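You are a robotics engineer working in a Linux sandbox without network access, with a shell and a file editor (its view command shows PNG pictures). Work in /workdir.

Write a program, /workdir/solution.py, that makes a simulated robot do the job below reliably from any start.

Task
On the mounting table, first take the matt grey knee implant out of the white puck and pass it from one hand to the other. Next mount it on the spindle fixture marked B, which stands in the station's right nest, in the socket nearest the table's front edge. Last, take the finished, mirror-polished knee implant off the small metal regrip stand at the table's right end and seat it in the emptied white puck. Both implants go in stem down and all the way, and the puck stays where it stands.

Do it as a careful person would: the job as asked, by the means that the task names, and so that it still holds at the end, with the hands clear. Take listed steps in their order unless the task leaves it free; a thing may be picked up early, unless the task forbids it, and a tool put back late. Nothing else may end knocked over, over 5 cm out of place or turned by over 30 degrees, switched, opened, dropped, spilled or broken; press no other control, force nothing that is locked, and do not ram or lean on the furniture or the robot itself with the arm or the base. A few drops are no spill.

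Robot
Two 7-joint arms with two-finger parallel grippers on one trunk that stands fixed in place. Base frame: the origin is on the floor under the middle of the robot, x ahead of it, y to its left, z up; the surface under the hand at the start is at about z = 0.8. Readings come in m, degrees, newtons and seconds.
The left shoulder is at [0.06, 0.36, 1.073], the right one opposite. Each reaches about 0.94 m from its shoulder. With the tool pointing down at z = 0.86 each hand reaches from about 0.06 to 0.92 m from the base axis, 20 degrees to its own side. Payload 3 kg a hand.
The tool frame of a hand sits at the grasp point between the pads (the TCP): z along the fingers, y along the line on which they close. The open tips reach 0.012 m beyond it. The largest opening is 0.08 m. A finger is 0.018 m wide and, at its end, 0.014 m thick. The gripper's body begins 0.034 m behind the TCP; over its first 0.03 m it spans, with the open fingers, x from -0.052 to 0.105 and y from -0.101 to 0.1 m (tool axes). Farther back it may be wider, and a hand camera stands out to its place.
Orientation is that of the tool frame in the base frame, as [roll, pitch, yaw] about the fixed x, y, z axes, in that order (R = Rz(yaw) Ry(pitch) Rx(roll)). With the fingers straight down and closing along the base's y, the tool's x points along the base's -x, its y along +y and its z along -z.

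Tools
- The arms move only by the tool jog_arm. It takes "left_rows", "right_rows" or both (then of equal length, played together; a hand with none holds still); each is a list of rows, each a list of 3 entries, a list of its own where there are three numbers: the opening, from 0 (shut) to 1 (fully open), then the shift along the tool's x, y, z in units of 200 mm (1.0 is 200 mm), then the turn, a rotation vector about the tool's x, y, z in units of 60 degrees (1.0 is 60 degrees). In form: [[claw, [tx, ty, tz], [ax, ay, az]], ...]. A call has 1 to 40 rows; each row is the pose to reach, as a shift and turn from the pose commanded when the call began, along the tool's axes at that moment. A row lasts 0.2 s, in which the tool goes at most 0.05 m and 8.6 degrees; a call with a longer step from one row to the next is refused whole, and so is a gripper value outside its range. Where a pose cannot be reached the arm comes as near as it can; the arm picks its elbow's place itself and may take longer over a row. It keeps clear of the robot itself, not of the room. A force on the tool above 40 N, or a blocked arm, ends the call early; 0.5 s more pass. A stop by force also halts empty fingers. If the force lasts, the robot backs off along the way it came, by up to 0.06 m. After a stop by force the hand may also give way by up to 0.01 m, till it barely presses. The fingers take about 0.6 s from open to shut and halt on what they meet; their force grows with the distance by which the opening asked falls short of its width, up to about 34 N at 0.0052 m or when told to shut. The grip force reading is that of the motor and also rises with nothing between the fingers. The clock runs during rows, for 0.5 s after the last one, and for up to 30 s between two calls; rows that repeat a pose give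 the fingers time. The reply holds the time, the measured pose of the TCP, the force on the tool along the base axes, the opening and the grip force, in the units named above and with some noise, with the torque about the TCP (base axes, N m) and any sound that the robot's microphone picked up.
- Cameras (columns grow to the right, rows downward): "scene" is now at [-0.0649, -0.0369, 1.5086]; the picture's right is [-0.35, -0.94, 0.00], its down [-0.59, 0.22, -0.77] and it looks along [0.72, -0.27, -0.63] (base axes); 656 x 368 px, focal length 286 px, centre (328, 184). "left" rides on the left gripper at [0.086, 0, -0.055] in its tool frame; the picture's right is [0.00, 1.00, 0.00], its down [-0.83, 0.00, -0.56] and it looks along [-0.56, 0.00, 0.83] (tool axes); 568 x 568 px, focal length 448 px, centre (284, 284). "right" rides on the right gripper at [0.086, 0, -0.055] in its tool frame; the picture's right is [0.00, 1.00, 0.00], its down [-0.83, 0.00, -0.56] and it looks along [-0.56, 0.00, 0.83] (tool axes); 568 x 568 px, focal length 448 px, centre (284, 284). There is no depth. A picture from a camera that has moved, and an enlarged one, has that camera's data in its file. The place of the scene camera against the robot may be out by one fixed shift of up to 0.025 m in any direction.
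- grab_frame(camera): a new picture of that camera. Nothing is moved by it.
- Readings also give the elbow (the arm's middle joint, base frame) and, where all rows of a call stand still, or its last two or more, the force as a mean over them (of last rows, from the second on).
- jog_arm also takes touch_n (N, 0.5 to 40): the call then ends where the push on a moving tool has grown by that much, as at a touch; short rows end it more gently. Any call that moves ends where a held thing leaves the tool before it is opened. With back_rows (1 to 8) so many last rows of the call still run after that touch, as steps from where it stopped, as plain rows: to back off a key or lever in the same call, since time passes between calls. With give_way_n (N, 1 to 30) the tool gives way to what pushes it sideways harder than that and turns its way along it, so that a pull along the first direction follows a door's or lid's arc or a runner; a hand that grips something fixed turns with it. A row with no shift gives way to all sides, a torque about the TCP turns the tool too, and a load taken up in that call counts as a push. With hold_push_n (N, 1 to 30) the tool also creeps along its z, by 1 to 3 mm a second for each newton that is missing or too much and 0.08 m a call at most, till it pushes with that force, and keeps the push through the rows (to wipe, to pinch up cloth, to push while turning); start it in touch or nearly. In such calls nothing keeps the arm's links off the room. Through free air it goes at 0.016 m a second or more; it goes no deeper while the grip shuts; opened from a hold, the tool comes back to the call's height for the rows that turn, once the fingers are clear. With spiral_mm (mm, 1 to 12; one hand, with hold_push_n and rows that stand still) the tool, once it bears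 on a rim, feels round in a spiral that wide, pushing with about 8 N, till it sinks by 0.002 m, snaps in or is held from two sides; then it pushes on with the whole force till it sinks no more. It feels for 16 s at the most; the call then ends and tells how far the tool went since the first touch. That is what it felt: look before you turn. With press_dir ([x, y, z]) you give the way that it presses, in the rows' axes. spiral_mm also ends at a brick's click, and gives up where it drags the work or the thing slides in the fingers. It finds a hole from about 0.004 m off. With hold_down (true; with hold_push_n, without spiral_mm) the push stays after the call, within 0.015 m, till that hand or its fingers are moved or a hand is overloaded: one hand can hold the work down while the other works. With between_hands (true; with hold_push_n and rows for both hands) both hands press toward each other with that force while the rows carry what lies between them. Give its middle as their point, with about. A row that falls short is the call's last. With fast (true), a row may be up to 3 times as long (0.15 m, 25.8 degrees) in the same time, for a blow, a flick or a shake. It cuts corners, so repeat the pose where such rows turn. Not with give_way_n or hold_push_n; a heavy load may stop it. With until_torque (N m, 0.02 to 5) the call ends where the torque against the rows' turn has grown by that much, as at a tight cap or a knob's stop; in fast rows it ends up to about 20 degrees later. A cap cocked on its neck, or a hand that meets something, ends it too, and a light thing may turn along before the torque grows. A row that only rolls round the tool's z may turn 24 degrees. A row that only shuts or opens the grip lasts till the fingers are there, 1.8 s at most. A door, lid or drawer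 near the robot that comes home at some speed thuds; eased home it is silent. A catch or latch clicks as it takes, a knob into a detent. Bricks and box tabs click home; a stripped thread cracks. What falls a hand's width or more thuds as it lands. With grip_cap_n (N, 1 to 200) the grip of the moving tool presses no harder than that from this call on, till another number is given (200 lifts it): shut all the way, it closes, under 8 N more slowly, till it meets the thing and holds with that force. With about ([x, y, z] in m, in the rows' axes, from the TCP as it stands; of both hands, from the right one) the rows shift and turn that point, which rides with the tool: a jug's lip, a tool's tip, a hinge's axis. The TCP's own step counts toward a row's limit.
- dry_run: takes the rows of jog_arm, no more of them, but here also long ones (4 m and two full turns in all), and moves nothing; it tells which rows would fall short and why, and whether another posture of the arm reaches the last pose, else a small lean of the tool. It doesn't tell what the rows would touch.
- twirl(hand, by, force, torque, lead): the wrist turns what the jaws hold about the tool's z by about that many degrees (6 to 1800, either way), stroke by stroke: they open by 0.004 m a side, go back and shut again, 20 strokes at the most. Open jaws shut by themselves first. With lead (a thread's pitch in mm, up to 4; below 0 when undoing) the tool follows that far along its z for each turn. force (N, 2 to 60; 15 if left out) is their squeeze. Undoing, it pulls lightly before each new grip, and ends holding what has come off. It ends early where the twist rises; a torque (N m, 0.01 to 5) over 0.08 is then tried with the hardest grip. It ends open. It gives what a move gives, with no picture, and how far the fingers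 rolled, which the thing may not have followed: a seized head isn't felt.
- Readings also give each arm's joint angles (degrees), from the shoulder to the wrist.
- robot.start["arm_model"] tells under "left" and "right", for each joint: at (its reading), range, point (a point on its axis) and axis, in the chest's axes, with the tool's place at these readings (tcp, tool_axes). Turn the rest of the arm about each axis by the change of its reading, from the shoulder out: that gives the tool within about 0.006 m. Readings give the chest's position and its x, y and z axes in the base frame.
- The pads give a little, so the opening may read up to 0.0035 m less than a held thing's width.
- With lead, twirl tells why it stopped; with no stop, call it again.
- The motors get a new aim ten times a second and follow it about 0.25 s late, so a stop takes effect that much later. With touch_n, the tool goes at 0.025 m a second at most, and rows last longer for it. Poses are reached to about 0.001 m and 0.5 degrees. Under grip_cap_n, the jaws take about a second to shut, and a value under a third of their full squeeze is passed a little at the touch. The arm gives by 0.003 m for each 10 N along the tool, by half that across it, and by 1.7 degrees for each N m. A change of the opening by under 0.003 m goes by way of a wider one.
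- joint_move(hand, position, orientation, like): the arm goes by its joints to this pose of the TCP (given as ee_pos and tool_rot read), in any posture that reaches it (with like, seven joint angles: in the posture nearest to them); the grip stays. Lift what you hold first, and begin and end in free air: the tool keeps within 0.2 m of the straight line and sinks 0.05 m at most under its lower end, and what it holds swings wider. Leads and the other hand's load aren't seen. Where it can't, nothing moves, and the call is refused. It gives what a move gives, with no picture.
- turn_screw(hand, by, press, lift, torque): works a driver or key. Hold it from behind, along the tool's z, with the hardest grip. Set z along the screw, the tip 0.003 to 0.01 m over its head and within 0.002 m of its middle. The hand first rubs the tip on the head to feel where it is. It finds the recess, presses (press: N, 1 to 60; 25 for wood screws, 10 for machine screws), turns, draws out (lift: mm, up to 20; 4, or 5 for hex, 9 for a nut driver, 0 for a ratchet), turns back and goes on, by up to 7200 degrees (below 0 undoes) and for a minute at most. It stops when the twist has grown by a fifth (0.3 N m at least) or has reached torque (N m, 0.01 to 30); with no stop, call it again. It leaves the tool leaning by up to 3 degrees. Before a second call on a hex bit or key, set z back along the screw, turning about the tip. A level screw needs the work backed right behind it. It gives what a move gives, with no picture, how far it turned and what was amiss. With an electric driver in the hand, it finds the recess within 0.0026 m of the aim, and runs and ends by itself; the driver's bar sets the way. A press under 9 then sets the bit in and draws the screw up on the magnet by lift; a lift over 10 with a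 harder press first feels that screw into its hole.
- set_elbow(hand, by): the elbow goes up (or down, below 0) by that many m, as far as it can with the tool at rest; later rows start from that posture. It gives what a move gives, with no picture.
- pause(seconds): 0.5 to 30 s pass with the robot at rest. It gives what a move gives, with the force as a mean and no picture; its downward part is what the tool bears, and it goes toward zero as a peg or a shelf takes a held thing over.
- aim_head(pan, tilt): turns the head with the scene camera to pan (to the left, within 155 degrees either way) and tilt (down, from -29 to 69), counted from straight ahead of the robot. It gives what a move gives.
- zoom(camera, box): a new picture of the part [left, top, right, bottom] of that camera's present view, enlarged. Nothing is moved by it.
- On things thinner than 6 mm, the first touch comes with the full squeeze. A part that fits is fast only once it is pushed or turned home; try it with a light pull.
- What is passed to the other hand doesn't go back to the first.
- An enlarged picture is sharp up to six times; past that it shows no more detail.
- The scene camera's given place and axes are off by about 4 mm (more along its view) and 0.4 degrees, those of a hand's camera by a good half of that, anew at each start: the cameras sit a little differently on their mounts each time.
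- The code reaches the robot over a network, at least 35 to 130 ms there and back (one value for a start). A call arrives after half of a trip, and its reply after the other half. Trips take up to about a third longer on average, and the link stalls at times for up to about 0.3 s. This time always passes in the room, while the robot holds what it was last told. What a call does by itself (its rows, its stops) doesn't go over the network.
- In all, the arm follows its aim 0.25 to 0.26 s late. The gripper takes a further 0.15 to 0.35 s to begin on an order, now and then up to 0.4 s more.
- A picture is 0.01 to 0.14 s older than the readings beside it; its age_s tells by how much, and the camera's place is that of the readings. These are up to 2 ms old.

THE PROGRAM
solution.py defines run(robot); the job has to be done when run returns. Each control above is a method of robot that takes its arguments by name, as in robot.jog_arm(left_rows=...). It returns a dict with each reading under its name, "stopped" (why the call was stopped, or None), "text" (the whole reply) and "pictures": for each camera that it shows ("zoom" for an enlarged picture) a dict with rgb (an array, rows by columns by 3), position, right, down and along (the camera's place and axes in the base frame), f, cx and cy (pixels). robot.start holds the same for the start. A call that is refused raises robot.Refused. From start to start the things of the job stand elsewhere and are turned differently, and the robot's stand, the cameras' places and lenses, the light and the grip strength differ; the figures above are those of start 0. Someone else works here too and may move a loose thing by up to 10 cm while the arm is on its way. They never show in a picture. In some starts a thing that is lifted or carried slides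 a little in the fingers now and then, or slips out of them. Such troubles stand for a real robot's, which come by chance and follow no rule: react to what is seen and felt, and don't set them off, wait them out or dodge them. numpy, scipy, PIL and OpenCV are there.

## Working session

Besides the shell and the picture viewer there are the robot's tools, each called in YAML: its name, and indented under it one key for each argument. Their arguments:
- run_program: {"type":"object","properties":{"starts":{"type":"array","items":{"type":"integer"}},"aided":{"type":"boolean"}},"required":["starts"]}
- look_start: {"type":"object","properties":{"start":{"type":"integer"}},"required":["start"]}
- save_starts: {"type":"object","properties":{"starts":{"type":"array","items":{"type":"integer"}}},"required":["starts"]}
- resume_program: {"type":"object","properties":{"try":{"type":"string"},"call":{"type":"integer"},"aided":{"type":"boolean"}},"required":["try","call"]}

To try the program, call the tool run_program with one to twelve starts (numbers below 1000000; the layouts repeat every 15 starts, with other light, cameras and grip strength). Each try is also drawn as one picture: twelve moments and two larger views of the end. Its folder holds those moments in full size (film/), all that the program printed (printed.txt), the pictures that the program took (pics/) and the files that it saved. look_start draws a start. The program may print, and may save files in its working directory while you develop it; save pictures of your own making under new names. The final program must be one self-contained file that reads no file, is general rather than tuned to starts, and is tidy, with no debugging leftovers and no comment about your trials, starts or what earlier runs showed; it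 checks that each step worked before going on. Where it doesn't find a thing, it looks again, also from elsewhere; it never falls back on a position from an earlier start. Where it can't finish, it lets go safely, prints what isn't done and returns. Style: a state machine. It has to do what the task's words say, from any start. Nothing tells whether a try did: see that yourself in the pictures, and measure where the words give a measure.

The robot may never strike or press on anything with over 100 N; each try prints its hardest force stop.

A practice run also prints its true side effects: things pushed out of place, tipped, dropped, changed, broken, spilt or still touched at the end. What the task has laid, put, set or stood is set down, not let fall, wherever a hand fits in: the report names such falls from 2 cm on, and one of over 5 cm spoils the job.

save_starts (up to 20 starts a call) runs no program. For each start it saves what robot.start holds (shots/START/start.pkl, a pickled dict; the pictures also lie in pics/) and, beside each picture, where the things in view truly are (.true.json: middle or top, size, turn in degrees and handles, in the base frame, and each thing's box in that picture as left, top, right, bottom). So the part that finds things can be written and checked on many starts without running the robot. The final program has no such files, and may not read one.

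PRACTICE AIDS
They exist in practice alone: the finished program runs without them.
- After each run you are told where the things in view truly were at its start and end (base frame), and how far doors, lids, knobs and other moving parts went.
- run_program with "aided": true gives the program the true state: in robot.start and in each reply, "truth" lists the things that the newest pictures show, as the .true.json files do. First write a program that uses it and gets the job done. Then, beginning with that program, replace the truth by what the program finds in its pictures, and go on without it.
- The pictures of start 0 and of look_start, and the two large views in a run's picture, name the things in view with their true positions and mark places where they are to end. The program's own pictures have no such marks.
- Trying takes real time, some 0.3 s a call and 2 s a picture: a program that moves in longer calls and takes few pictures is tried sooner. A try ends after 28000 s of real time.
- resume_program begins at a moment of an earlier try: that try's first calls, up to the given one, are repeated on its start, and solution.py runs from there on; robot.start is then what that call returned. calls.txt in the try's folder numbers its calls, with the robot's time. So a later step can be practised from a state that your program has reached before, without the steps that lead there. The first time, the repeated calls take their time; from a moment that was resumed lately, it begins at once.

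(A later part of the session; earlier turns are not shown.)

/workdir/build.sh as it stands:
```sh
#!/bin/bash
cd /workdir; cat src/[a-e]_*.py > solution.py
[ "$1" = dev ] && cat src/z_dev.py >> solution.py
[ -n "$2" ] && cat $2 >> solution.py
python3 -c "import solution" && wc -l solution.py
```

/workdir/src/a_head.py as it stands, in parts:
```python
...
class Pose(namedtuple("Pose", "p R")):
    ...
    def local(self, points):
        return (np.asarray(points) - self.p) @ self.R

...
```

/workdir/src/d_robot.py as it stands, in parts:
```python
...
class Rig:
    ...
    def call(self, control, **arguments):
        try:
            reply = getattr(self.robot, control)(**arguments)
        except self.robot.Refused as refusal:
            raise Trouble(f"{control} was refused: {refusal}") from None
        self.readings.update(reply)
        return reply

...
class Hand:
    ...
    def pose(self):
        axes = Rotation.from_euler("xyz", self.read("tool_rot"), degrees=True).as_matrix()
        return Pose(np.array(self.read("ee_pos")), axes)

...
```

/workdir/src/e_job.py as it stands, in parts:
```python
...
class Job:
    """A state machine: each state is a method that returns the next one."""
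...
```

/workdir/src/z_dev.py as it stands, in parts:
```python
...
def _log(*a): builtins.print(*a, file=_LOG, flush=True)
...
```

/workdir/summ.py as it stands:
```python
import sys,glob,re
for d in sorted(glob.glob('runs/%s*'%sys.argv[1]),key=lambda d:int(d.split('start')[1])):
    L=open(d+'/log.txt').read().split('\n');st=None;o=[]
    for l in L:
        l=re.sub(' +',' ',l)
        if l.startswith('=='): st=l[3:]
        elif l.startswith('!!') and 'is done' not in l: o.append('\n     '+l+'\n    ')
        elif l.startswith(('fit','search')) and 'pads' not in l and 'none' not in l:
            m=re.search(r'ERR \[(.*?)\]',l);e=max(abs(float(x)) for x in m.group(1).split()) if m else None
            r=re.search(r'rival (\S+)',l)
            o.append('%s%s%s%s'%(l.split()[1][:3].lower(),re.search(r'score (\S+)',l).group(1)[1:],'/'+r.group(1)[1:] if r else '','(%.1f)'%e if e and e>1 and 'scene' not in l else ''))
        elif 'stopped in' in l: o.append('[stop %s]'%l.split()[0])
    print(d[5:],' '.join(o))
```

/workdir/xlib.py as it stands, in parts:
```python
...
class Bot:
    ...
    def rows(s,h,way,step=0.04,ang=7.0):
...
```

resume_program:
  try: "040_start123456"
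  call: 44
  aided: true

```text
start 123456: the program ran to its end; ended at 164 s after 34 calls; force stops 0; side effects: none; picture: runs/058_start123456/film.png
truly, at the start (base frame, m): matt knee implant middle [0.552, -0.25, 0.859], turned -90.0 degrees; fixture B socket 1 top [0.745, 0.04, 1.03], turned -110.0 degrees; polished knee implant middle [0.595, -0.6, 1.029], turned -30.0 degrees; white puck socket top [0.552, -0.25, 0.82], turned -90.0 degrees
truly, at the end (base frame, m): matt knee implant middle [0.745, 0.04, 1.069], turned -93.0 degrees; fixture B socket 1 top [0.745, 0.04, 1.03], turned -110.0 degrees; white puck socket top [0.552, -0.25, 0.82], turned -90.0 degrees; spindle fixture middle [0.8, 0.04, 1.19], turned -90.0 degrees; right turning nest middle [0.8, 0.04, 0.959], turned to 0.0 degrees (shut 0.0, open 360.0); catch tray middle [0.717, 0.03, 0.807], turned -90.0 degrees; left turning nest middle [0.8, 0.36, 0.959], turned to 0.0 degrees (shut 0.0, open 360.0); carrier puck middle [0.552, -0.25, 0.823], turned -90.0 degrees; catch tray middle [0.717, 0.35, 0.807], turned -90.0 degrees; spindle fixture middle [0.8, 0.36, 1.19], turned -90.0 degrees; middle table drawer middle [0.52, 0.307, 0.665], slid to 0.0 (shut 0.0, open 0.38)
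truly, parts that move: right turning nest turns from 0 (shut) to 360 (open) degrees: -0 at the start, -0 to -0 on the way, 0 at the end; left turning nest turns from 0 (shut) to 360 (open) degrees: 0 at the start, 0 to 0 on the way, 0 at the end; middle table drawer slides from 0 (shut) to 380 (open) mm: 0 at the start, 0 to 0 on the way, 0 at the end
bring_matt: the matt implant has tipped over in the fingers
Not done: seating the polished implant in the puck
```

```bash
cd /workdir && cut -c1-250 runs/058*/log.txt | grep -v SOCKET
```

```text
== bring_matt
   1 t91 jog left 4 [0.7327, 0.0406, 1.0978] g11.9 F [-0.5, -0.3, -4.1] q [84, 42, -69, 100, -136, 16, -181]  
fit IMPLANT ['002_left', '003_zoom'] score 0.40 p [ 690.3   43.4 1074.6] yaw -93.4 lean 70.3 ERR [-0.   0.3 -1.2] yaw -0.4 tilt 70.3/70 moved [ -0.4 -44.5   3.9] n/f 0.11 0.06 0.03 0.09 0.13 0.07 0.07 0.07 0.24 0.22 0.40
!! bring_matt: the matt implant has tipped over in the fingers
== set_upright
   4 t98 jog left 4 [0.7303, 0.0399, 1.0981] g11.9 F [-0.1, -0.3, -3.0] q [87, 44, -70, 103, -137, 24, -179]  
   5 t100 jog left 8 [0.7311, 0.0408, 1.0872] g11.9 F [-0.3, -1.1, -1.4] q [86, 43, -68, 103, -137, 24, -179]  
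   6 t102 jog left 1 [0.7303, 0.041, 1.0868] g12.4 F [-0.3, -0.3, -0.4] q [86, 43, -68, 103, -137, 24, -179]  
   7 t110 jog left 36 [0.7139, 0.0416, 1.0305] g12.3 F [-0.1, 1.5, -2.3] q [87, 47, -65, 108, -135, 30, -175]  
   8 t111 jog left 1 [0.7143, 0.0415, 1.0303] g11.8 F [-1.5, 0.9, -0.8] q [87, 47, -65, 108, -135, 30, -175]  
   9 t113 jog left 8 [0.7028, 0.0419, 1.0342] g11.7 F [-0.4, -0.2, -3.1] q [90, 46, -67, 110, -135, 31, -176]  
== bring_matt
   10 t115 jog left 7 [0.7339, 0.0412, 1.0974] g11.7 F [-0.3, 0.9, -3.2] q [84, 42, -69, 99, -136, 16, -182]  
fit IMPLANT ['011_left', '012_zoom'] score 0.47 p [ 736.2   41.6 1071.6] yaw -93.6 lean 0.9 ERR [ 0.6  0.5 -1.4] yaw 0.4 tilt 0.9/2 moved [ 0.1 -3.6 -0.3] n/f 0.47 0.47 0.47 0.47 0.22 0.24 0.47 0.19 0.19 0.04 0.14
== insert_matt
   13 t122 jog left 4 [0.7434, 0.0397, 1.0861] g11.7 F [0.5, -0.1, -3.6] q [81, 44, -67, 97, -136, 16, -181]  
fit IMPLANT ['014_left', '015_zoom'] score 0.55 p [ 745.6   39.8 1060.6] yaw -93.3 lean 0.6 ERR [ 0.3  1.1 -1.4] yaw -0.3 tilt 0.6/1 moved [0.  0.2 0.3] n/f 0.52 0.52 0.55 0.52 0.30 0.33 0.52 0.30 0.12 0.17 0.13
   16 t133 jog left 25 [0.7433, 0.0405, 1.0762] g11.7 F [0.5, 0.1, -3.1] q [81, 44, -66, 98, -136, 16, -181]  
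   17 t134 jog left 6 [0.7426, 0.0399, 1.0661] g11.7 F [0.4, 0.0, -2.0] q [81, 45, -65, 98, -136, 17, -180]  
fit IMPLANT ['018_left', '019_zoom'] score 0.48 p [ 744.6   40.5 1040.4] yaw -93.7 lean 0.7 ERR [-0.3  1.  -1.6] yaw 0.3 tilt 0.7/1 moved [-0.4 -0.  -0.2] n/f 0.48 0.48 0.46 0.20 0.36 0.16 0.48 0.15 0.14 0.18 0.10
   20 t141 jog left 1 [0.7427, 0.0398, 1.0666] g79.9 F [-0.8, 0.4, 0.1] q [81, 45, -65, 98, -136, 17, -180]  
== check_matt
   21 t143 jog left 7 [0.6724, 0.0448, 1.0657] g79.9 F [0.5, 0.0, -0.8] q [96, 38, -73, 114, -136, 24, -182]  
fit IMPLANT ['022_left', '023_zoom'] score 0.50 p [ 745.4   40.1 1029. ] yaw -93.7 lean 3.5 ERR [-0.   0.1 -1.1] yaw 0.3 tilt 3.5/3 moved [0.4 0.3 0.6] n/f 0.36 0.50 0.50 0.50
== straighten
   24 t146 jog left 1 [0.6725, 0.0449, 1.0657] g0.1 F [-0.8, 1.7, 0.3] q [96, 38, -73, 114, -136, 24, -182]  
   25 t148 jog left 5 [0.6969, 0.0432, 1.0773] g0.1 F [0.6, 0.2, 0.1] q [91, 39, -70, 109, -137, 22, -181]  
   26 t152 jog left 27 [0.7052, 0.0419, 1.0775] g0.1 F [-0.2, -0.1, -0.1] q [90, 40, -70, 107, -137, 21, -181] stopped in row 19 (left hand): the force on the tool changed by as much as was asked; the  
   27 t157 jog left 19 [0.6976, 0.0434, 1.0773] g0.1 F [0.3, -1.2, -1.3] q [91, 40, -71, 109, -136, 22, -181]  
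   28 t158 jog left 1 [0.6976, 0.0433, 1.0775] g80.0 F [1.4, 0.2, -0.4] q [91, 40, -71, 108, -136, 21, -182]  
   29 t160 jog left 4 [0.673, 0.0443, 1.0651] g80.0 F [-0.5, -0.1, 0.1] q [96, 39, -73, 114, -135, 24, -181]  
fit IMPLANT ['030_left', '031_zoom'] score 0.48 p [ 745.7   40.  1028.7] yaw -93.0 lean 0.5 ERR [ 0.5  0.4 -1.3] yaw 0.0 tilt 0.5/0 moved [0.2 0.6 0.1] n/f 0.48 0.48 0.48 0.48
== clear_left
   32 t164 jog left 8 [0.4871, 0.1141, 1.0561] g80.0 F [-1.0, 0.3, -0.6] q [148, 42, -109, 151, -135, 28, -177]  
!! Not done: seating the polished implant in the puck
```

```bash
cd /workdir && cat > tmp/inject.py <<'E'

# emulated slips: the left fingers slacken at chosen moments
import zlib
def run(robot):
    job=Job(robot);left=job.left
    mode=MODES[zlib.crc32(str(robot.start['left_ee_pos']).encode())%len(MODES)];count=Counter()
    _log('!! mode',mode)
    def slip(kind):
        z=[[0,0,0],[0,0,0]];rows=lambda o,n:[[o/0.08,*z]]*n
        if kind=='long': job.rig.call('jog_arm',left_rows=rows(0.0135,8)+rows(0,3))
        if kind=='short': job.rig.call('jog_arm',left_rows=rows(0.0125,2)+rows(0,3))
        if kind=='cap':
            job.rig.call('jog_arm',left_rows=rows(0,5),grip_cap_n=1);job.rig.call('jog_arm',left_rows=rows(0,3),grip_cap_n=200)
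        r=job.rig.call('grab_frame',camera='left');t=[t for t in r.get('truth',[]) if 'matt' in t['name']]
        _log('!! slip',kind,[(x['yaw'],x['tilt'],(left.pose.local(x['centre'])*1000).round(1)) for x in t],left.gap)
    def after(name):
        f=getattr(job,name)
        def g():
            r=f();count[name]+=1
            for n,k,kind in mode:
                if n==name and k==count[name]: slip(kind)
            return r
        g.__name__=name;setattr(job,name,g)
    for n in ('clear_right','see_held_matt'): after(n)
    job.find_polished=lambda:None
    job.run()
MODES=[[('clear_right',1,'long')],[('see_held_matt',2,'long')],[('clear_right',1,'short'),('see_held_matt',2,'short')],[('see_held_matt',1,'long'),('see_held_matt',3,'cap')]]
E
./build.sh dev tmp/inject.py; sed -i "s/elif l.startswith('!!') and 'is done' not in l:/elif l.startswith('!!') and 'is done' not in l and 'Not done: seating' not in l:/" summ.py
```

```text
1223 solution.py
```

run_program:
  starts: [0,1,2,3,4,5,6,8]
  aided: true

```text
start 0: the program ran to its end; ended at 271 s after 122 calls; force stops 0; side effects: none; picture: runs/059_start0/film.png
truly, at the start (base frame, m): matt knee implant middle [0.53, -0.3, 0.859], turned -90.0 degrees; fixture B socket 1 top [0.845, -0.01, 1.03], turned -110.0 degrees; polished knee implant middle [0.695, -0.65, 1.029], turned -30.0 degrees; white puck socket top [0.53, -0.3, 0.82], turned -90.0 degrees; spindle fixture middle [0.9, -0.01, 1.19], turned -90.0 degrees
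truly, at the end (base frame, m): matt knee implant middle [0.846, -0.011, 1.069], turned -91.0 degrees; fixture B socket 1 top [0.845, -0.01, 1.03], turned -110.0 degrees; white puck socket top [0.53, -0.3, 0.82], turned -90.0 degrees; spindle fixture middle [0.9, -0.01, 1.19], turned -90.0 degrees; catch tray middle [0.695, -0.02, 0.807], turned -90.0 degrees; right turning nest middle [0.9, -0.01, 0.959], turned to 0.0 degrees (shut 0.0, open 360.0); catch tray middle [0.695, 0.3, 0.807], turned -90.0 degrees; left turning nest middle [0.9, 0.31, 0.959], turned to 0.0 degrees (shut 0.0, open 360.0); spindle fixture middle [0.9, 0.31, 1.19], turned -90.0 degrees; middle table drawer middle [0.62, 0.257, 0.665], slid to 0.0 (shut 0.0, open 0.38)
truly, parts that move: right turning nest turns from 0 (shut) to 360 (open) degrees: -0 at the start, -0 to -0 on the way, 0 at the end; left turning nest turns from 0 (shut) to 360 (open) degrees: 0 at the start, 0 to 0 on the way, 0 at the end; middle table drawer slides from 0 (shut) to 380 (open) mm: 0 at the start, 0 to 0 on the way, 0 at the end; right table drawer slides from 0 (shut) to 380 (open) mm: 0 at the start, 0 to 0 on the way, 0 at the end
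bring_matt: the matt implant has tipped over in the fingers
bring_matt: the matt implant has tipped over in the fingers
bring_matt: the matt implant has tipped over in the fingers
insert_matt: the matt implant has tipped over in the fingers
Not done: seating the polished implant in the puck

start 1: the program ran to its end; ended at 216 s after 96 calls; force stops 0; side effects: none; picture: runs/059_start1/film.png
truly, at the start (base frame, m): matt knee implant middle [0.465, -0.3, 0.859], turned -90.0 degrees; fixture B socket 1 top [0.795, -0.01, 1.03], turned -110.0 degrees; polished knee implant middle [0.645, -0.65, 1.029], turned -30.0 degrees; white puck socket top [0.465, -0.3, 0.82], turned -90.0 degrees
truly, at the end (base frame, m): matt knee implant middle [0.599, -0.154, 0.835], turned -100.0 degrees; fixture B socket 1 top [0.795, -0.01, 1.03], turned -110.0 degrees; polished knee implant middle [0.645, -0.65, 1.029], turned -30.0 degrees; white puck socket top [0.465, -0.3, 0.82], turned -90.0 degrees; catch tray middle [0.63, -0.02, 0.807], turned -90.0 degrees; right turning nest middle [0.85, -0.01, 0.959], turned to 0.0 degrees (shut 0.0, open 360.0); spindle fixture middle [0.85, -0.01, 1.19], turned -90.0 degrees; left turning nest middle [0.85, 0.31, 0.959], turned to 0.0 degrees (shut 0.0, open 360.0); spindle fixture middle [0.85, 0.31, 1.19], turned -90.0 degrees; middle table drawer middle [0.57, 0.257, 0.665], slid to 0.0 (shut 0.0, open 0.38)
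truly, parts that move: right turning nest turns from 0 (shut) to 360 (open) degrees: -0 at the start, -0 to -0 on the way, 0 at the end; left turning nest turns from 0 (shut) to 360 (open) degrees: 0 at the start, 0 to 0 on the way, 0 at the end; middle table drawer slides from 0 (shut) to 380 (open) mm: 0 at the start, 0 to 0 on the way, 0 at the end; right table drawer slides from 0 (shut) to 380 (open) mm: 0 at the start, 0 to 0 on the way, 0 at the end; air pressure knob turns from 0 (shut) to 1080 (open) degrees: 1080 at the start, 1080 to 1080 on the way, 1080 at the end; air shut-off valve turns from 0 (shut) to 90 (open) degrees: 90 at the start, 90 to 90 on the way, 90 at the end
insert_matt: the matt implant has tipped over in the fingers
bring_matt: the matt implant has tipped over in the fingers
bring_matt: the matt implant has tipped over in the fingers
bring_matt: the matt implant has tipped over in the fingers
bring_matt: the matt implant has tipped over in the fingers
Not done: mounting the matt implant on fixture B; seating the polished implant in the puck

start 2: the program ran to its end; ended at 213 s after 96 calls; force stops 0; side effects: none; picture: runs/059_start2/film.png
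truly, at the start (base frame, m): matt knee implant middle [0.578, -0.3, 0.859], turned -90.0 degrees; fixture B socket 1 top [0.795, -0.01, 1.03], turned -110.0 degrees; polished knee implant middle [0.645, -0.65, 1.029], turned -30.0 degrees; white puck socket top [0.578, -0.3, 0.82], turned -90.0 degrees
truly, at the end (base frame, m): matt knee implant middle [0.795, -0.01, 1.069], turned -83.0 degrees; fixture B socket 1 top [0.795, -0.01, 1.03], turned -110.0 degrees; white puck socket top [0.578, -0.3, 0.82], turned -90.0 degrees; spindle fixture middle [0.85, -0.01, 1.19], turned -90.0 degrees; right turning nest middle [0.85, -0.01, 0.959], turned to 0.0 degrees (shut 0.0, open 360.0); catch tray middle [0.743, -0.02, 0.807], turned -90.0 degrees; catch tray middle [0.743, 0.3, 0.807], turned -90.0 degrees; left turning nest middle [0.85, 0.31, 0.959], turned to 0.0 degrees (shut 0.0, open 360.0); spindle fixture middle [0.85, 0.31, 1.19], turned -90.0 degrees; carrier puck middle [0.578, -0.3, 0.823], turned -90.0 degrees; middle table drawer middle [0.57, 0.257, 0.665], slid to 0.0 (shut 0.0, open 0.38)
truly, parts that move: right turning nest turns from 0 (shut) to 360 (open) degrees: -0 at the start, -0 to -0 on the way, 0 at the end; left turning nest turns from 0 (shut) to 360 (open) degrees: 0 at the start, 0 to 0 on the way, 0 at the end; middle table drawer slides from 0 (shut) to 380 (open) mm: 0 at the start, 0 to 0 on the way, 0 at the end; right table drawer slides from 0 (shut) to 380 (open) mm: 0 at the start, 0 to 0 on the way, 0 at the end
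bring_matt: the matt implant has tipped over in the fingers
bring_matt: the matt implant has tipped over in the fingers
insert_matt: the matt implant has tipped over in the fingers
Not done: seating the polished implant in the puck

start 3: the program ran to its end; ended at 174 s after 78 calls; force stops 0; side effects: none; picture: runs/059_start3/film.png
truly, at the start (base frame, m): matt knee implant middle [0.447, -0.3, 0.859], turned -90.0 degrees; fixture B socket 1 top [0.795, -0.01, 1.03], turned -110.0 degrees; polished knee implant middle [0.645, -0.65, 1.029], turned -30.0 degrees; white puck socket top [0.447, -0.3, 0.82], turned -90.0 degrees
truly, at the end (base frame, m): matt knee implant middle [0.795, -0.009, 1.069], turned -94.0 degrees; fixture B socket 1 top [0.795, -0.01, 1.03], turned -110.0 degrees; white puck socket top [0.447, -0.3, 0.82], turned -90.0 degrees; spindle fixture middle [0.85, -0.01, 1.19], turned -90.0 degrees; catch tray middle [0.612, -0.02, 0.807], turned -90.0 degrees; right turning nest middle [0.85, -0.01, 0.959], turned to -0.0 degrees (shut 0.0, open 360.0); catch tray middle [0.612, 0.3, 0.807], turned -90.0 degrees; left turning nest middle [0.85, 0.31, 0.959], turned to 0.0 degrees (shut 0.0, open 360.0); spindle fixture middle [0.85, 0.31, 1.19], turned -90.0 degrees; middle table drawer middle [0.57, 0.257, 0.665], slid to 0.0 (shut 0.0, open 0.38)
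truly, parts that move: right turning nest turns from 0 (shut) to 360 (open) degrees: -0 at the start, -0 to -0 on the way, -0 at the end; left turning nest turns from 0 (shut) to 360 (open) degrees: 0 at the start, 0 to 0 on the way, 0 at the end; middle table drawer slides from 0 (shut) to 380 (open) mm: 0 at the start, 0 to 0 on the way, 0 at the end; right table drawer slides from 0 (shut) to 380 (open) mm: 0 at the start, 0 to 0 on the way, 0 at the end
bring_matt: the matt implant has tipped over in the fingers
Not done: seating the polished implant in the puck

start 4: the program ran to its end; ended at 217 s after 99 calls; force stops 0; side effects: none; picture: runs/059_start4/film.png
truly, at the start (base frame, m): matt knee implant middle [0.452, -0.3, 0.859], turned -90.0 degrees; fixture B socket 1 top [0.795, -0.01, 1.03], turned -110.0 degrees; polished knee implant middle [0.645, -0.65, 1.029], turned -30.0 degrees; white puck socket top [0.452, -0.3, 0.82], turned -90.0 degrees; spindle fixture middle [0.85, -0.01, 1.19], turned -90.0 degrees
truly, at the end (base frame, m): matt knee implant middle [0.793, -0.01, 1.069], turned -100.0 degrees; fixture B socket 1 top [0.795, -0.01, 1.03], turned -110.0 degrees; white puck socket top [0.452, -0.3, 0.82], turned -90.0 degrees; spindle fixture middle [0.85, -0.01, 1.19], turned -90.0 degrees; catch tray middle [0.617, -0.02, 0.807], turned -90.0 degrees; right turning nest middle [0.85, -0.01, 0.959], turned to 0.0 degrees (shut 0.0, open 360.0); catch tray middle [0.617, 0.3, 0.807], turned -90.0 degrees; left turning nest middle [0.85, 0.31, 0.959], turned to 0.0 degrees (shut 0.0, open 360.0); spindle fixture middle [0.85, 0.31, 1.19], turned -90.0 degrees; middle table drawer middle [0.57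, 0.257, 0.665], slid to 0.0 (shut 0.0, open 0.38)
truly, parts that move: right turning nest turns from 0 (shut) to 360 (open) degrees: -0 at the start, -0 to -0 on the way, 0 at the end; left turning nest turns from 0 (shut) to 360 (open) degrees: 0 at the start, 0 to 0 on the way, 0 at the end; middle table drawer slides from 0 (shut) to 380 (open) mm: 0 at the start, 0 to 0 on the way, 0 at the end; right table drawer slides from 0 (shut) to 380 (open) mm: 0 at the start, 0 to 0 on the way, 0 at the end
insert_matt: the matt implant has tipped over in the fingers
bring_matt: the matt implant is not seen where it was expected
bring_matt: the matt implant has tipped over in the fingers
Not done: seating the polished implant in the puck

start 5: the program ran to its end; ended at 186 s after 85 calls; force stops 0; side effects: none; picture: runs/059_start5/film.png
truly, at the start (base frame, m): matt knee implant middle [0.505, -0.3, 0.859], turned -90.0 degrees; fixture B socket 1 top [0.845, -0.01, 1.03], turned -110.0 degrees; polished knee implant middle [0.695, -0.65, 1.029], turned -30.0 degrees; white puck socket top [0.505, -0.3, 0.82], turned -90.0 degrees
truly, at the end (base frame, m): matt knee implant middle [0.845, -0.01, 1.069], turned -99.0 degrees; fixture B socket 1 top [0.845, -0.01, 1.03], turned -110.0 degrees; white puck socket top [0.505, -0.3, 0.82], turned -90.0 degrees; spindle fixture middle [0.9, -0.01, 1.19], turned -90.0 degrees; catch tray middle [0.67, -0.02, 0.807], turned -90.0 degrees; right turning nest middle [0.9, -0.01, 0.959], turned to -0.0 degrees (shut 0.0, open 360.0); catch tray middle [0.67, 0.3, 0.807], turned -90.0 degrees; left turning nest middle [0.9, 0.31, 0.959], turned to 0.0 degrees (shut 0.0, open 360.0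); spindle fixture middle [0.9, 0.31, 1.19], turned -90.0 degrees; middle table drawer middle [0.62, 0.257, 0.665], slid to 0.0 (shut 0.0, open 0.38)
truly, parts that move: right turning nest turns from 0 (shut) to 360 (open) degrees: -0 at the start, -0 to -0 on the way, -0 at the end; left turning nest turns from 0 (shut) to 360 (open) degrees: 0 at the start, 0 to 0 on the way, 0 at the end; middle table drawer slides from 0 (shut) to 380 (open) mm: 0 at the start, 0 to 0 on the way, 0 at the end; right table drawer slides from 0 (shut) to 380 (open) mm: 0 at the start, 0 to 0 on the way, 0 at the end
insert_matt: the matt implant has tipped over in the fingers
Not done: seating the polished implant in the puck

start 6: the program ran to its end; ended at 154 s after 71 calls; force stops 0; side effects: none; picture: runs/059_start6/film.png
truly, at the start (base frame, m): matt knee implant middle [0.552, -0.25, 0.859], turned -90.0 degrees; fixture B socket 1 top [0.745, 0.04, 1.03], turned -110.0 degrees; polished knee implant middle [0.595, -0.6, 1.029], turned -30.0 degrees; white puck socket top [0.552, -0.25, 0.82], turned -90.0 degrees; spindle fixture middle [0.8, 0.04, 1.19], turned -90.0 degrees
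truly, at the end (base frame, m): matt knee implant middle [0.745, 0.04, 1.069], turned -93.0 degrees; fixture B socket 1 top [0.745, 0.04, 1.03], turned -110.0 degrees; white puck socket top [0.552, -0.25, 0.82], turned -90.0 degrees; spindle fixture middle [0.8, 0.04, 1.19], turned -90.0 degrees; right turning nest middle [0.8, 0.04, 0.959], turned to -0.0 degrees (shut 0.0, open 360.0); catch tray middle [0.717, 0.03, 0.807], turned -90.0 degrees; left turning nest middle [0.8, 0.36, 0.959], turned to 0.0 degrees (shut 0.0, open 360.0); carrier puck middle [0.552, -0.25, 0.823], turned -90.0 degrees; catch tray middle [0.717, 0.35, 0.807], turned -90.0 degrees; spindle fixture middle [0.8, 0.36, 1.19], turned -90.0 degrees; middle table drawer middle [0.52, 0.307, 0.665], slid to 0.0 (shut 0.0, open 0.38)
truly, parts that move: right turning nest turns from 0 (shut) to 360 (open) degrees: -0 at the start, -0 to -0 on the way, -0 at the end; left turning nest turns from 0 (shut) to 360 (open) degrees: 0 at the start, 0 to 0 on the way, 0 at the end; middle table drawer slides from 0 (shut) to 380 (open) mm: 0 at the start, 0 to 0 on the way, 0 at the end; right table drawer slides from 0 (shut) to 380 (open) mm: 0 at the start, 0 to 0 on the way, 0 at the end
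bring_matt: the matt implant has tipped over in the fingers
Not done: seating the polished implant in the puck

start 8: the program ran to its end; ended at 237 s after 108 calls; force stops 0; side effects: none; picture: runs/059_start8/film.png
truly, at the start (base frame, m): matt knee implant middle [0.428, -0.35, 0.859], turned -90.0 degrees; fixture B socket 1 top [0.745, -0.06, 1.03], turned -110.0 degrees; polished knee implant middle [0.595, -0.7, 1.029], turned -30.0 degrees; white puck socket top [0.428, -0.35, 0.82], turned -90.0 degrees; spindle fixture middle [0.8, -0.06, 1.19], turned -90.0 degrees
truly, at the end (base frame, m): matt knee implant middle [0.746, -0.06, 1.069], turned -103.0 degrees; fixture B socket 1 top [0.745, -0.06, 1.03], turned -110.0 degrees; polished knee implant middle [0.595, -0.7, 1.029], turned -30.0 degrees; white puck socket top [0.428, -0.35, 0.82], turned -90.0 degrees; spindle fixture middle [0.8, -0.06, 1.19], turned -90.0 degrees; catch tray middle [0.593, -0.07, 0.807], turned -90.0 degrees; right turning nest middle [0.8, -0.06, 0.959], turned to 0.1 degrees (shut 0.0, open 360.0); catch tray middle [0.593, 0.25, 0.807], turned -90.0 degrees; left turning nest middle [0.8, 0.26, 0.959], turned to 0.0 degrees (shut 0.0, open 360.0); spindle fixture middle [0.8, 0.26, 1.19], turned -90.0 degrees; middle table drawer middle [0.52, 0.207, 0.665], slid to 0.0 (shut 0.0, open 0.38)
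truly, parts that move: right turning nest turns from 0 (shut) to 360 (open) degrees: -0 at the start, -0 to 0.1 on the way, 0.1 at the end; left turning nest turns from 0 (shut) to 360 (open) degrees: 0 at the start, 0 to 0 on the way, 0 at the end; middle table drawer slides from 0 (shut) to 380 (open) mm: 0 at the start, 0 to 0 on the way, 0 at the end; right table drawer slides from 0 (shut) to 380 (open) mm: 0 at the start, 0 to 0 on the way, 0 at the end
bring_matt: the matt implant has tipped over in the fingers
insert_matt: the matt implant has tipped over in the fingers
bring_matt: the matt implant has tipped over in the fingers
Not done: seating the polished implant in the puck
```

```bash
cd /workdir && python3 summ.py 059
```

```text
059_start0 
     !! mode [('clear_right', 1, 'short'), ('see_held_matt', 2, 'short')]
     sta.48/.36 fix.49/.29 ful.54/.40 puc.49/.14 imp.61/.44 imp.65 imp.66 imp.63 imp.63 
     !! slip short [(-99.0, 67, array([ 9.3, -0.4, -9.3]))] 0.0121
     imp.42 soc.42 
     !! bring_matt: the matt implant has tipped over in the fingers
     [stop 53] imp.46 soc.45 
     !! bring_matt: the matt implant has tipped over in the fingers
     [stop 62] imp.46 soc.43 
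     !! bring_matt: the matt implant has tipped over in the fingers
     [stop 72] imp.49 soc.44 imp.54 soc.41 
     !! slip short [(-87.0, 32, array([-8.3, -0.2, 8.8]))] 0.0115
     [stop 82] imp.41 soc.45 
     !! insert_matt: the matt implant has tipped over in the fingers
     imp.46 soc.44 imp.44 soc.46 [stop 98] imp.43 soc.47 [stop 102] imp.42 soc.47 imp.49 soc.44 imp.50 soc.45 [stop 116] imp.49 soc.46
059_start1 
     !! mode [('see_held_matt', 1, 'long'), ('see_held_matt', 3, 'cap')]
     sta.48/.33 fix.45/.27 ful.58/.40 puc.44/.13 imp.58/.44 imp.63 imp.61 imp.61 imp.63 imp.44 soc.40 
     !! slip long [(-98.0, 68, array([ 9.4, -0.7, -8.5]))] 0.012
     imp.37 soc.44 
     !! insert_matt: the matt implant has tipped over in the fingers
     imp.48 soc.41 
     !! bring_matt: the matt implant has tipped over in the fingers
     [stop 63] [stop 65] imp.46 soc.42 
     !! bring_matt: the matt implant has tipped over in the fingers
     [stop 72] [stop 74] imp.47 soc.41 
     !! bring_matt: the matt implant has tipped over in the fingers
     [stop 81] [stop 83] imp.46 soc.39 
     !! bring_matt: the matt implant has tipped over in the fingers
     [stop 94] 
     !! Not done: mounting the matt implant on fixture B; seating the polished implant in the puck
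    
059_start2 
     !! mode [('clear_right', 1, 'short'), ('see_held_matt', 2, 'short')]
     sta.46/.39 fix.47/.21 ful.51/.38 puc.47/.10 imp.63/.49 imp.71 imp.59 imp.66 imp.62 
     !! slip short [(-99.0, 67, array([ 9.2, -0.2, -8.9]))] 0.0116
     imp.43 soc.46 
     !! bring_matt: the matt implant has tipped over in the fingers
     [stop 52] imp.46 soc.43 
     !! bring_matt: the matt implant has tipped over in the fingers
     imp.51 soc.43 imp.58 soc.45 
     !! slip short [(-87.0, 34, array([-3.7, -0.3, 4.9]))] 0.0115
     [stop 72] imp.44 soc.44 
     !! insert_matt: the matt implant has tipped over in the fingers
     [stop 77] imp.45 soc.44 imp.46 soc.46 imp.47 soc.44 imp.46 soc.42
059_start3 
     !! mode [('clear_right', 1, 'long')]
     sta.48/.35 fix.46/.19 ful.51/.36 puc.43/.12(1.1) imp.56/.43 imp.62 imp.57 imp.60 imp.61 
     !! slip long [(-99.0, 67, array([ 8.8, 0.4, -8.2]))] 0.0121
     imp.42 soc.45 
     !! bring_matt: the matt implant has tipped over in the fingers
     imp.51 soc.44 imp.54 soc.45 imp.52 soc.50 imp.50 soc.47 [stop 72] imp.49 soc.48
059_start4 
     !! mode [('see_held_matt', 2, 'long')]
     sta.47/.34 fix.46/.28 ful.51/.36 puc.46/.14 imp.59/.43 imp.64 imp.55 imp.57 imp.62 imp.46 soc.41 imp.50 soc.44 
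     !! slip long [(-99.0, 92, array([11.3, 0.4, 5.3]))] 0.0106
     [stop 54] imp.44 soc.43 
     !! insert_matt: the matt implant has tipped over in the fingers
     imp.27 
     !! bring_matt: the matt implant is not seen where it was expected
     imp.40 soc.43 
     !! bring_matt: the matt implant has tipped over in the fingers
     imp.44 soc.43 imp.49 soc.43 imp.46 soc.43 imp.43 soc.42 [stop 93] imp.44 soc.43
059_start5 
     !! mode [('see_held_matt', 1, 'long'), ('see_held_matt', 3, 'cap')]
     sta.47/.38 fix.42/.24 ful.46/.32 puc.44/.13(1.5) imp.57/.42 imp.60 imp.56 imp.62 imp.63 imp.43 soc.41 
     !! slip long [(-99.0, 66, array([ 8.8, -0. , -9.4]))] 0.0117
     imp.36 soc.40 
     !! insert_matt: the matt implant has tipped over in the fingers
     imp.49 soc.39 imp.55 soc.42 
     !! slip cap [(-99.0, 8, array([-11.8, 0.1, -3.5]))] 0.0118
     [stop 69] imp.44 soc.40 [stop 73] imp.51 soc.39 imp.44 soc.44(1.1) imp.43 soc.40
059_start6 
     !! mode [('clear_right', 1, 'long')]
     sta.49/.30 fix.47/.30 ful.52/.41 puc.45/.10 imp.65/.47 imp.70 imp.59 imp.68 imp.61 
     !! slip long [(-94.0, 68, array([ 8.7, 0.1, -9.1]))] 0.0118
     imp.36 soc.38 
     !! bring_matt: the matt implant has tipped over in the fingers
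     imp.42 soc.38 imp.53 soc.39 imp.39 soc.42 imp.47 soc.43
059_start8 
     !! mode [('clear_right', 1, 'short'), ('see_held_matt', 2, 'short')]
     sta.44/.35 fix.48/.19 ful.52/.38 puc.53/.11 imp.63/.43 imp.66 imp.64 imp.63 imp.64 
     !! slip short [(-105.0, 67, array([ 8.9, -0.3, -8.8]))] 0.0118
     imp.43 soc.43 
     !! bring_matt: the matt implant has tipped over in the fingers
     imp.53 soc.44 imp.54 soc.43 
     !! slip short [(-105.0, 95, array([11.3, 0.3, 5. ]))] 0.0108
     [stop 62] imp.50 soc.44 
     !! insert_matt: the matt implant has tipped over in the fingers
     imp.46 soc.43 
     !! bring_matt: the matt implant has tipped over in the fingers
     imp.51 soc.43 imp.51 soc.43 [stop 88] imp.52 soc.45 imp.51 soc.50 imp.54 soc.44 [stop 102] imp.53 soc.44
```

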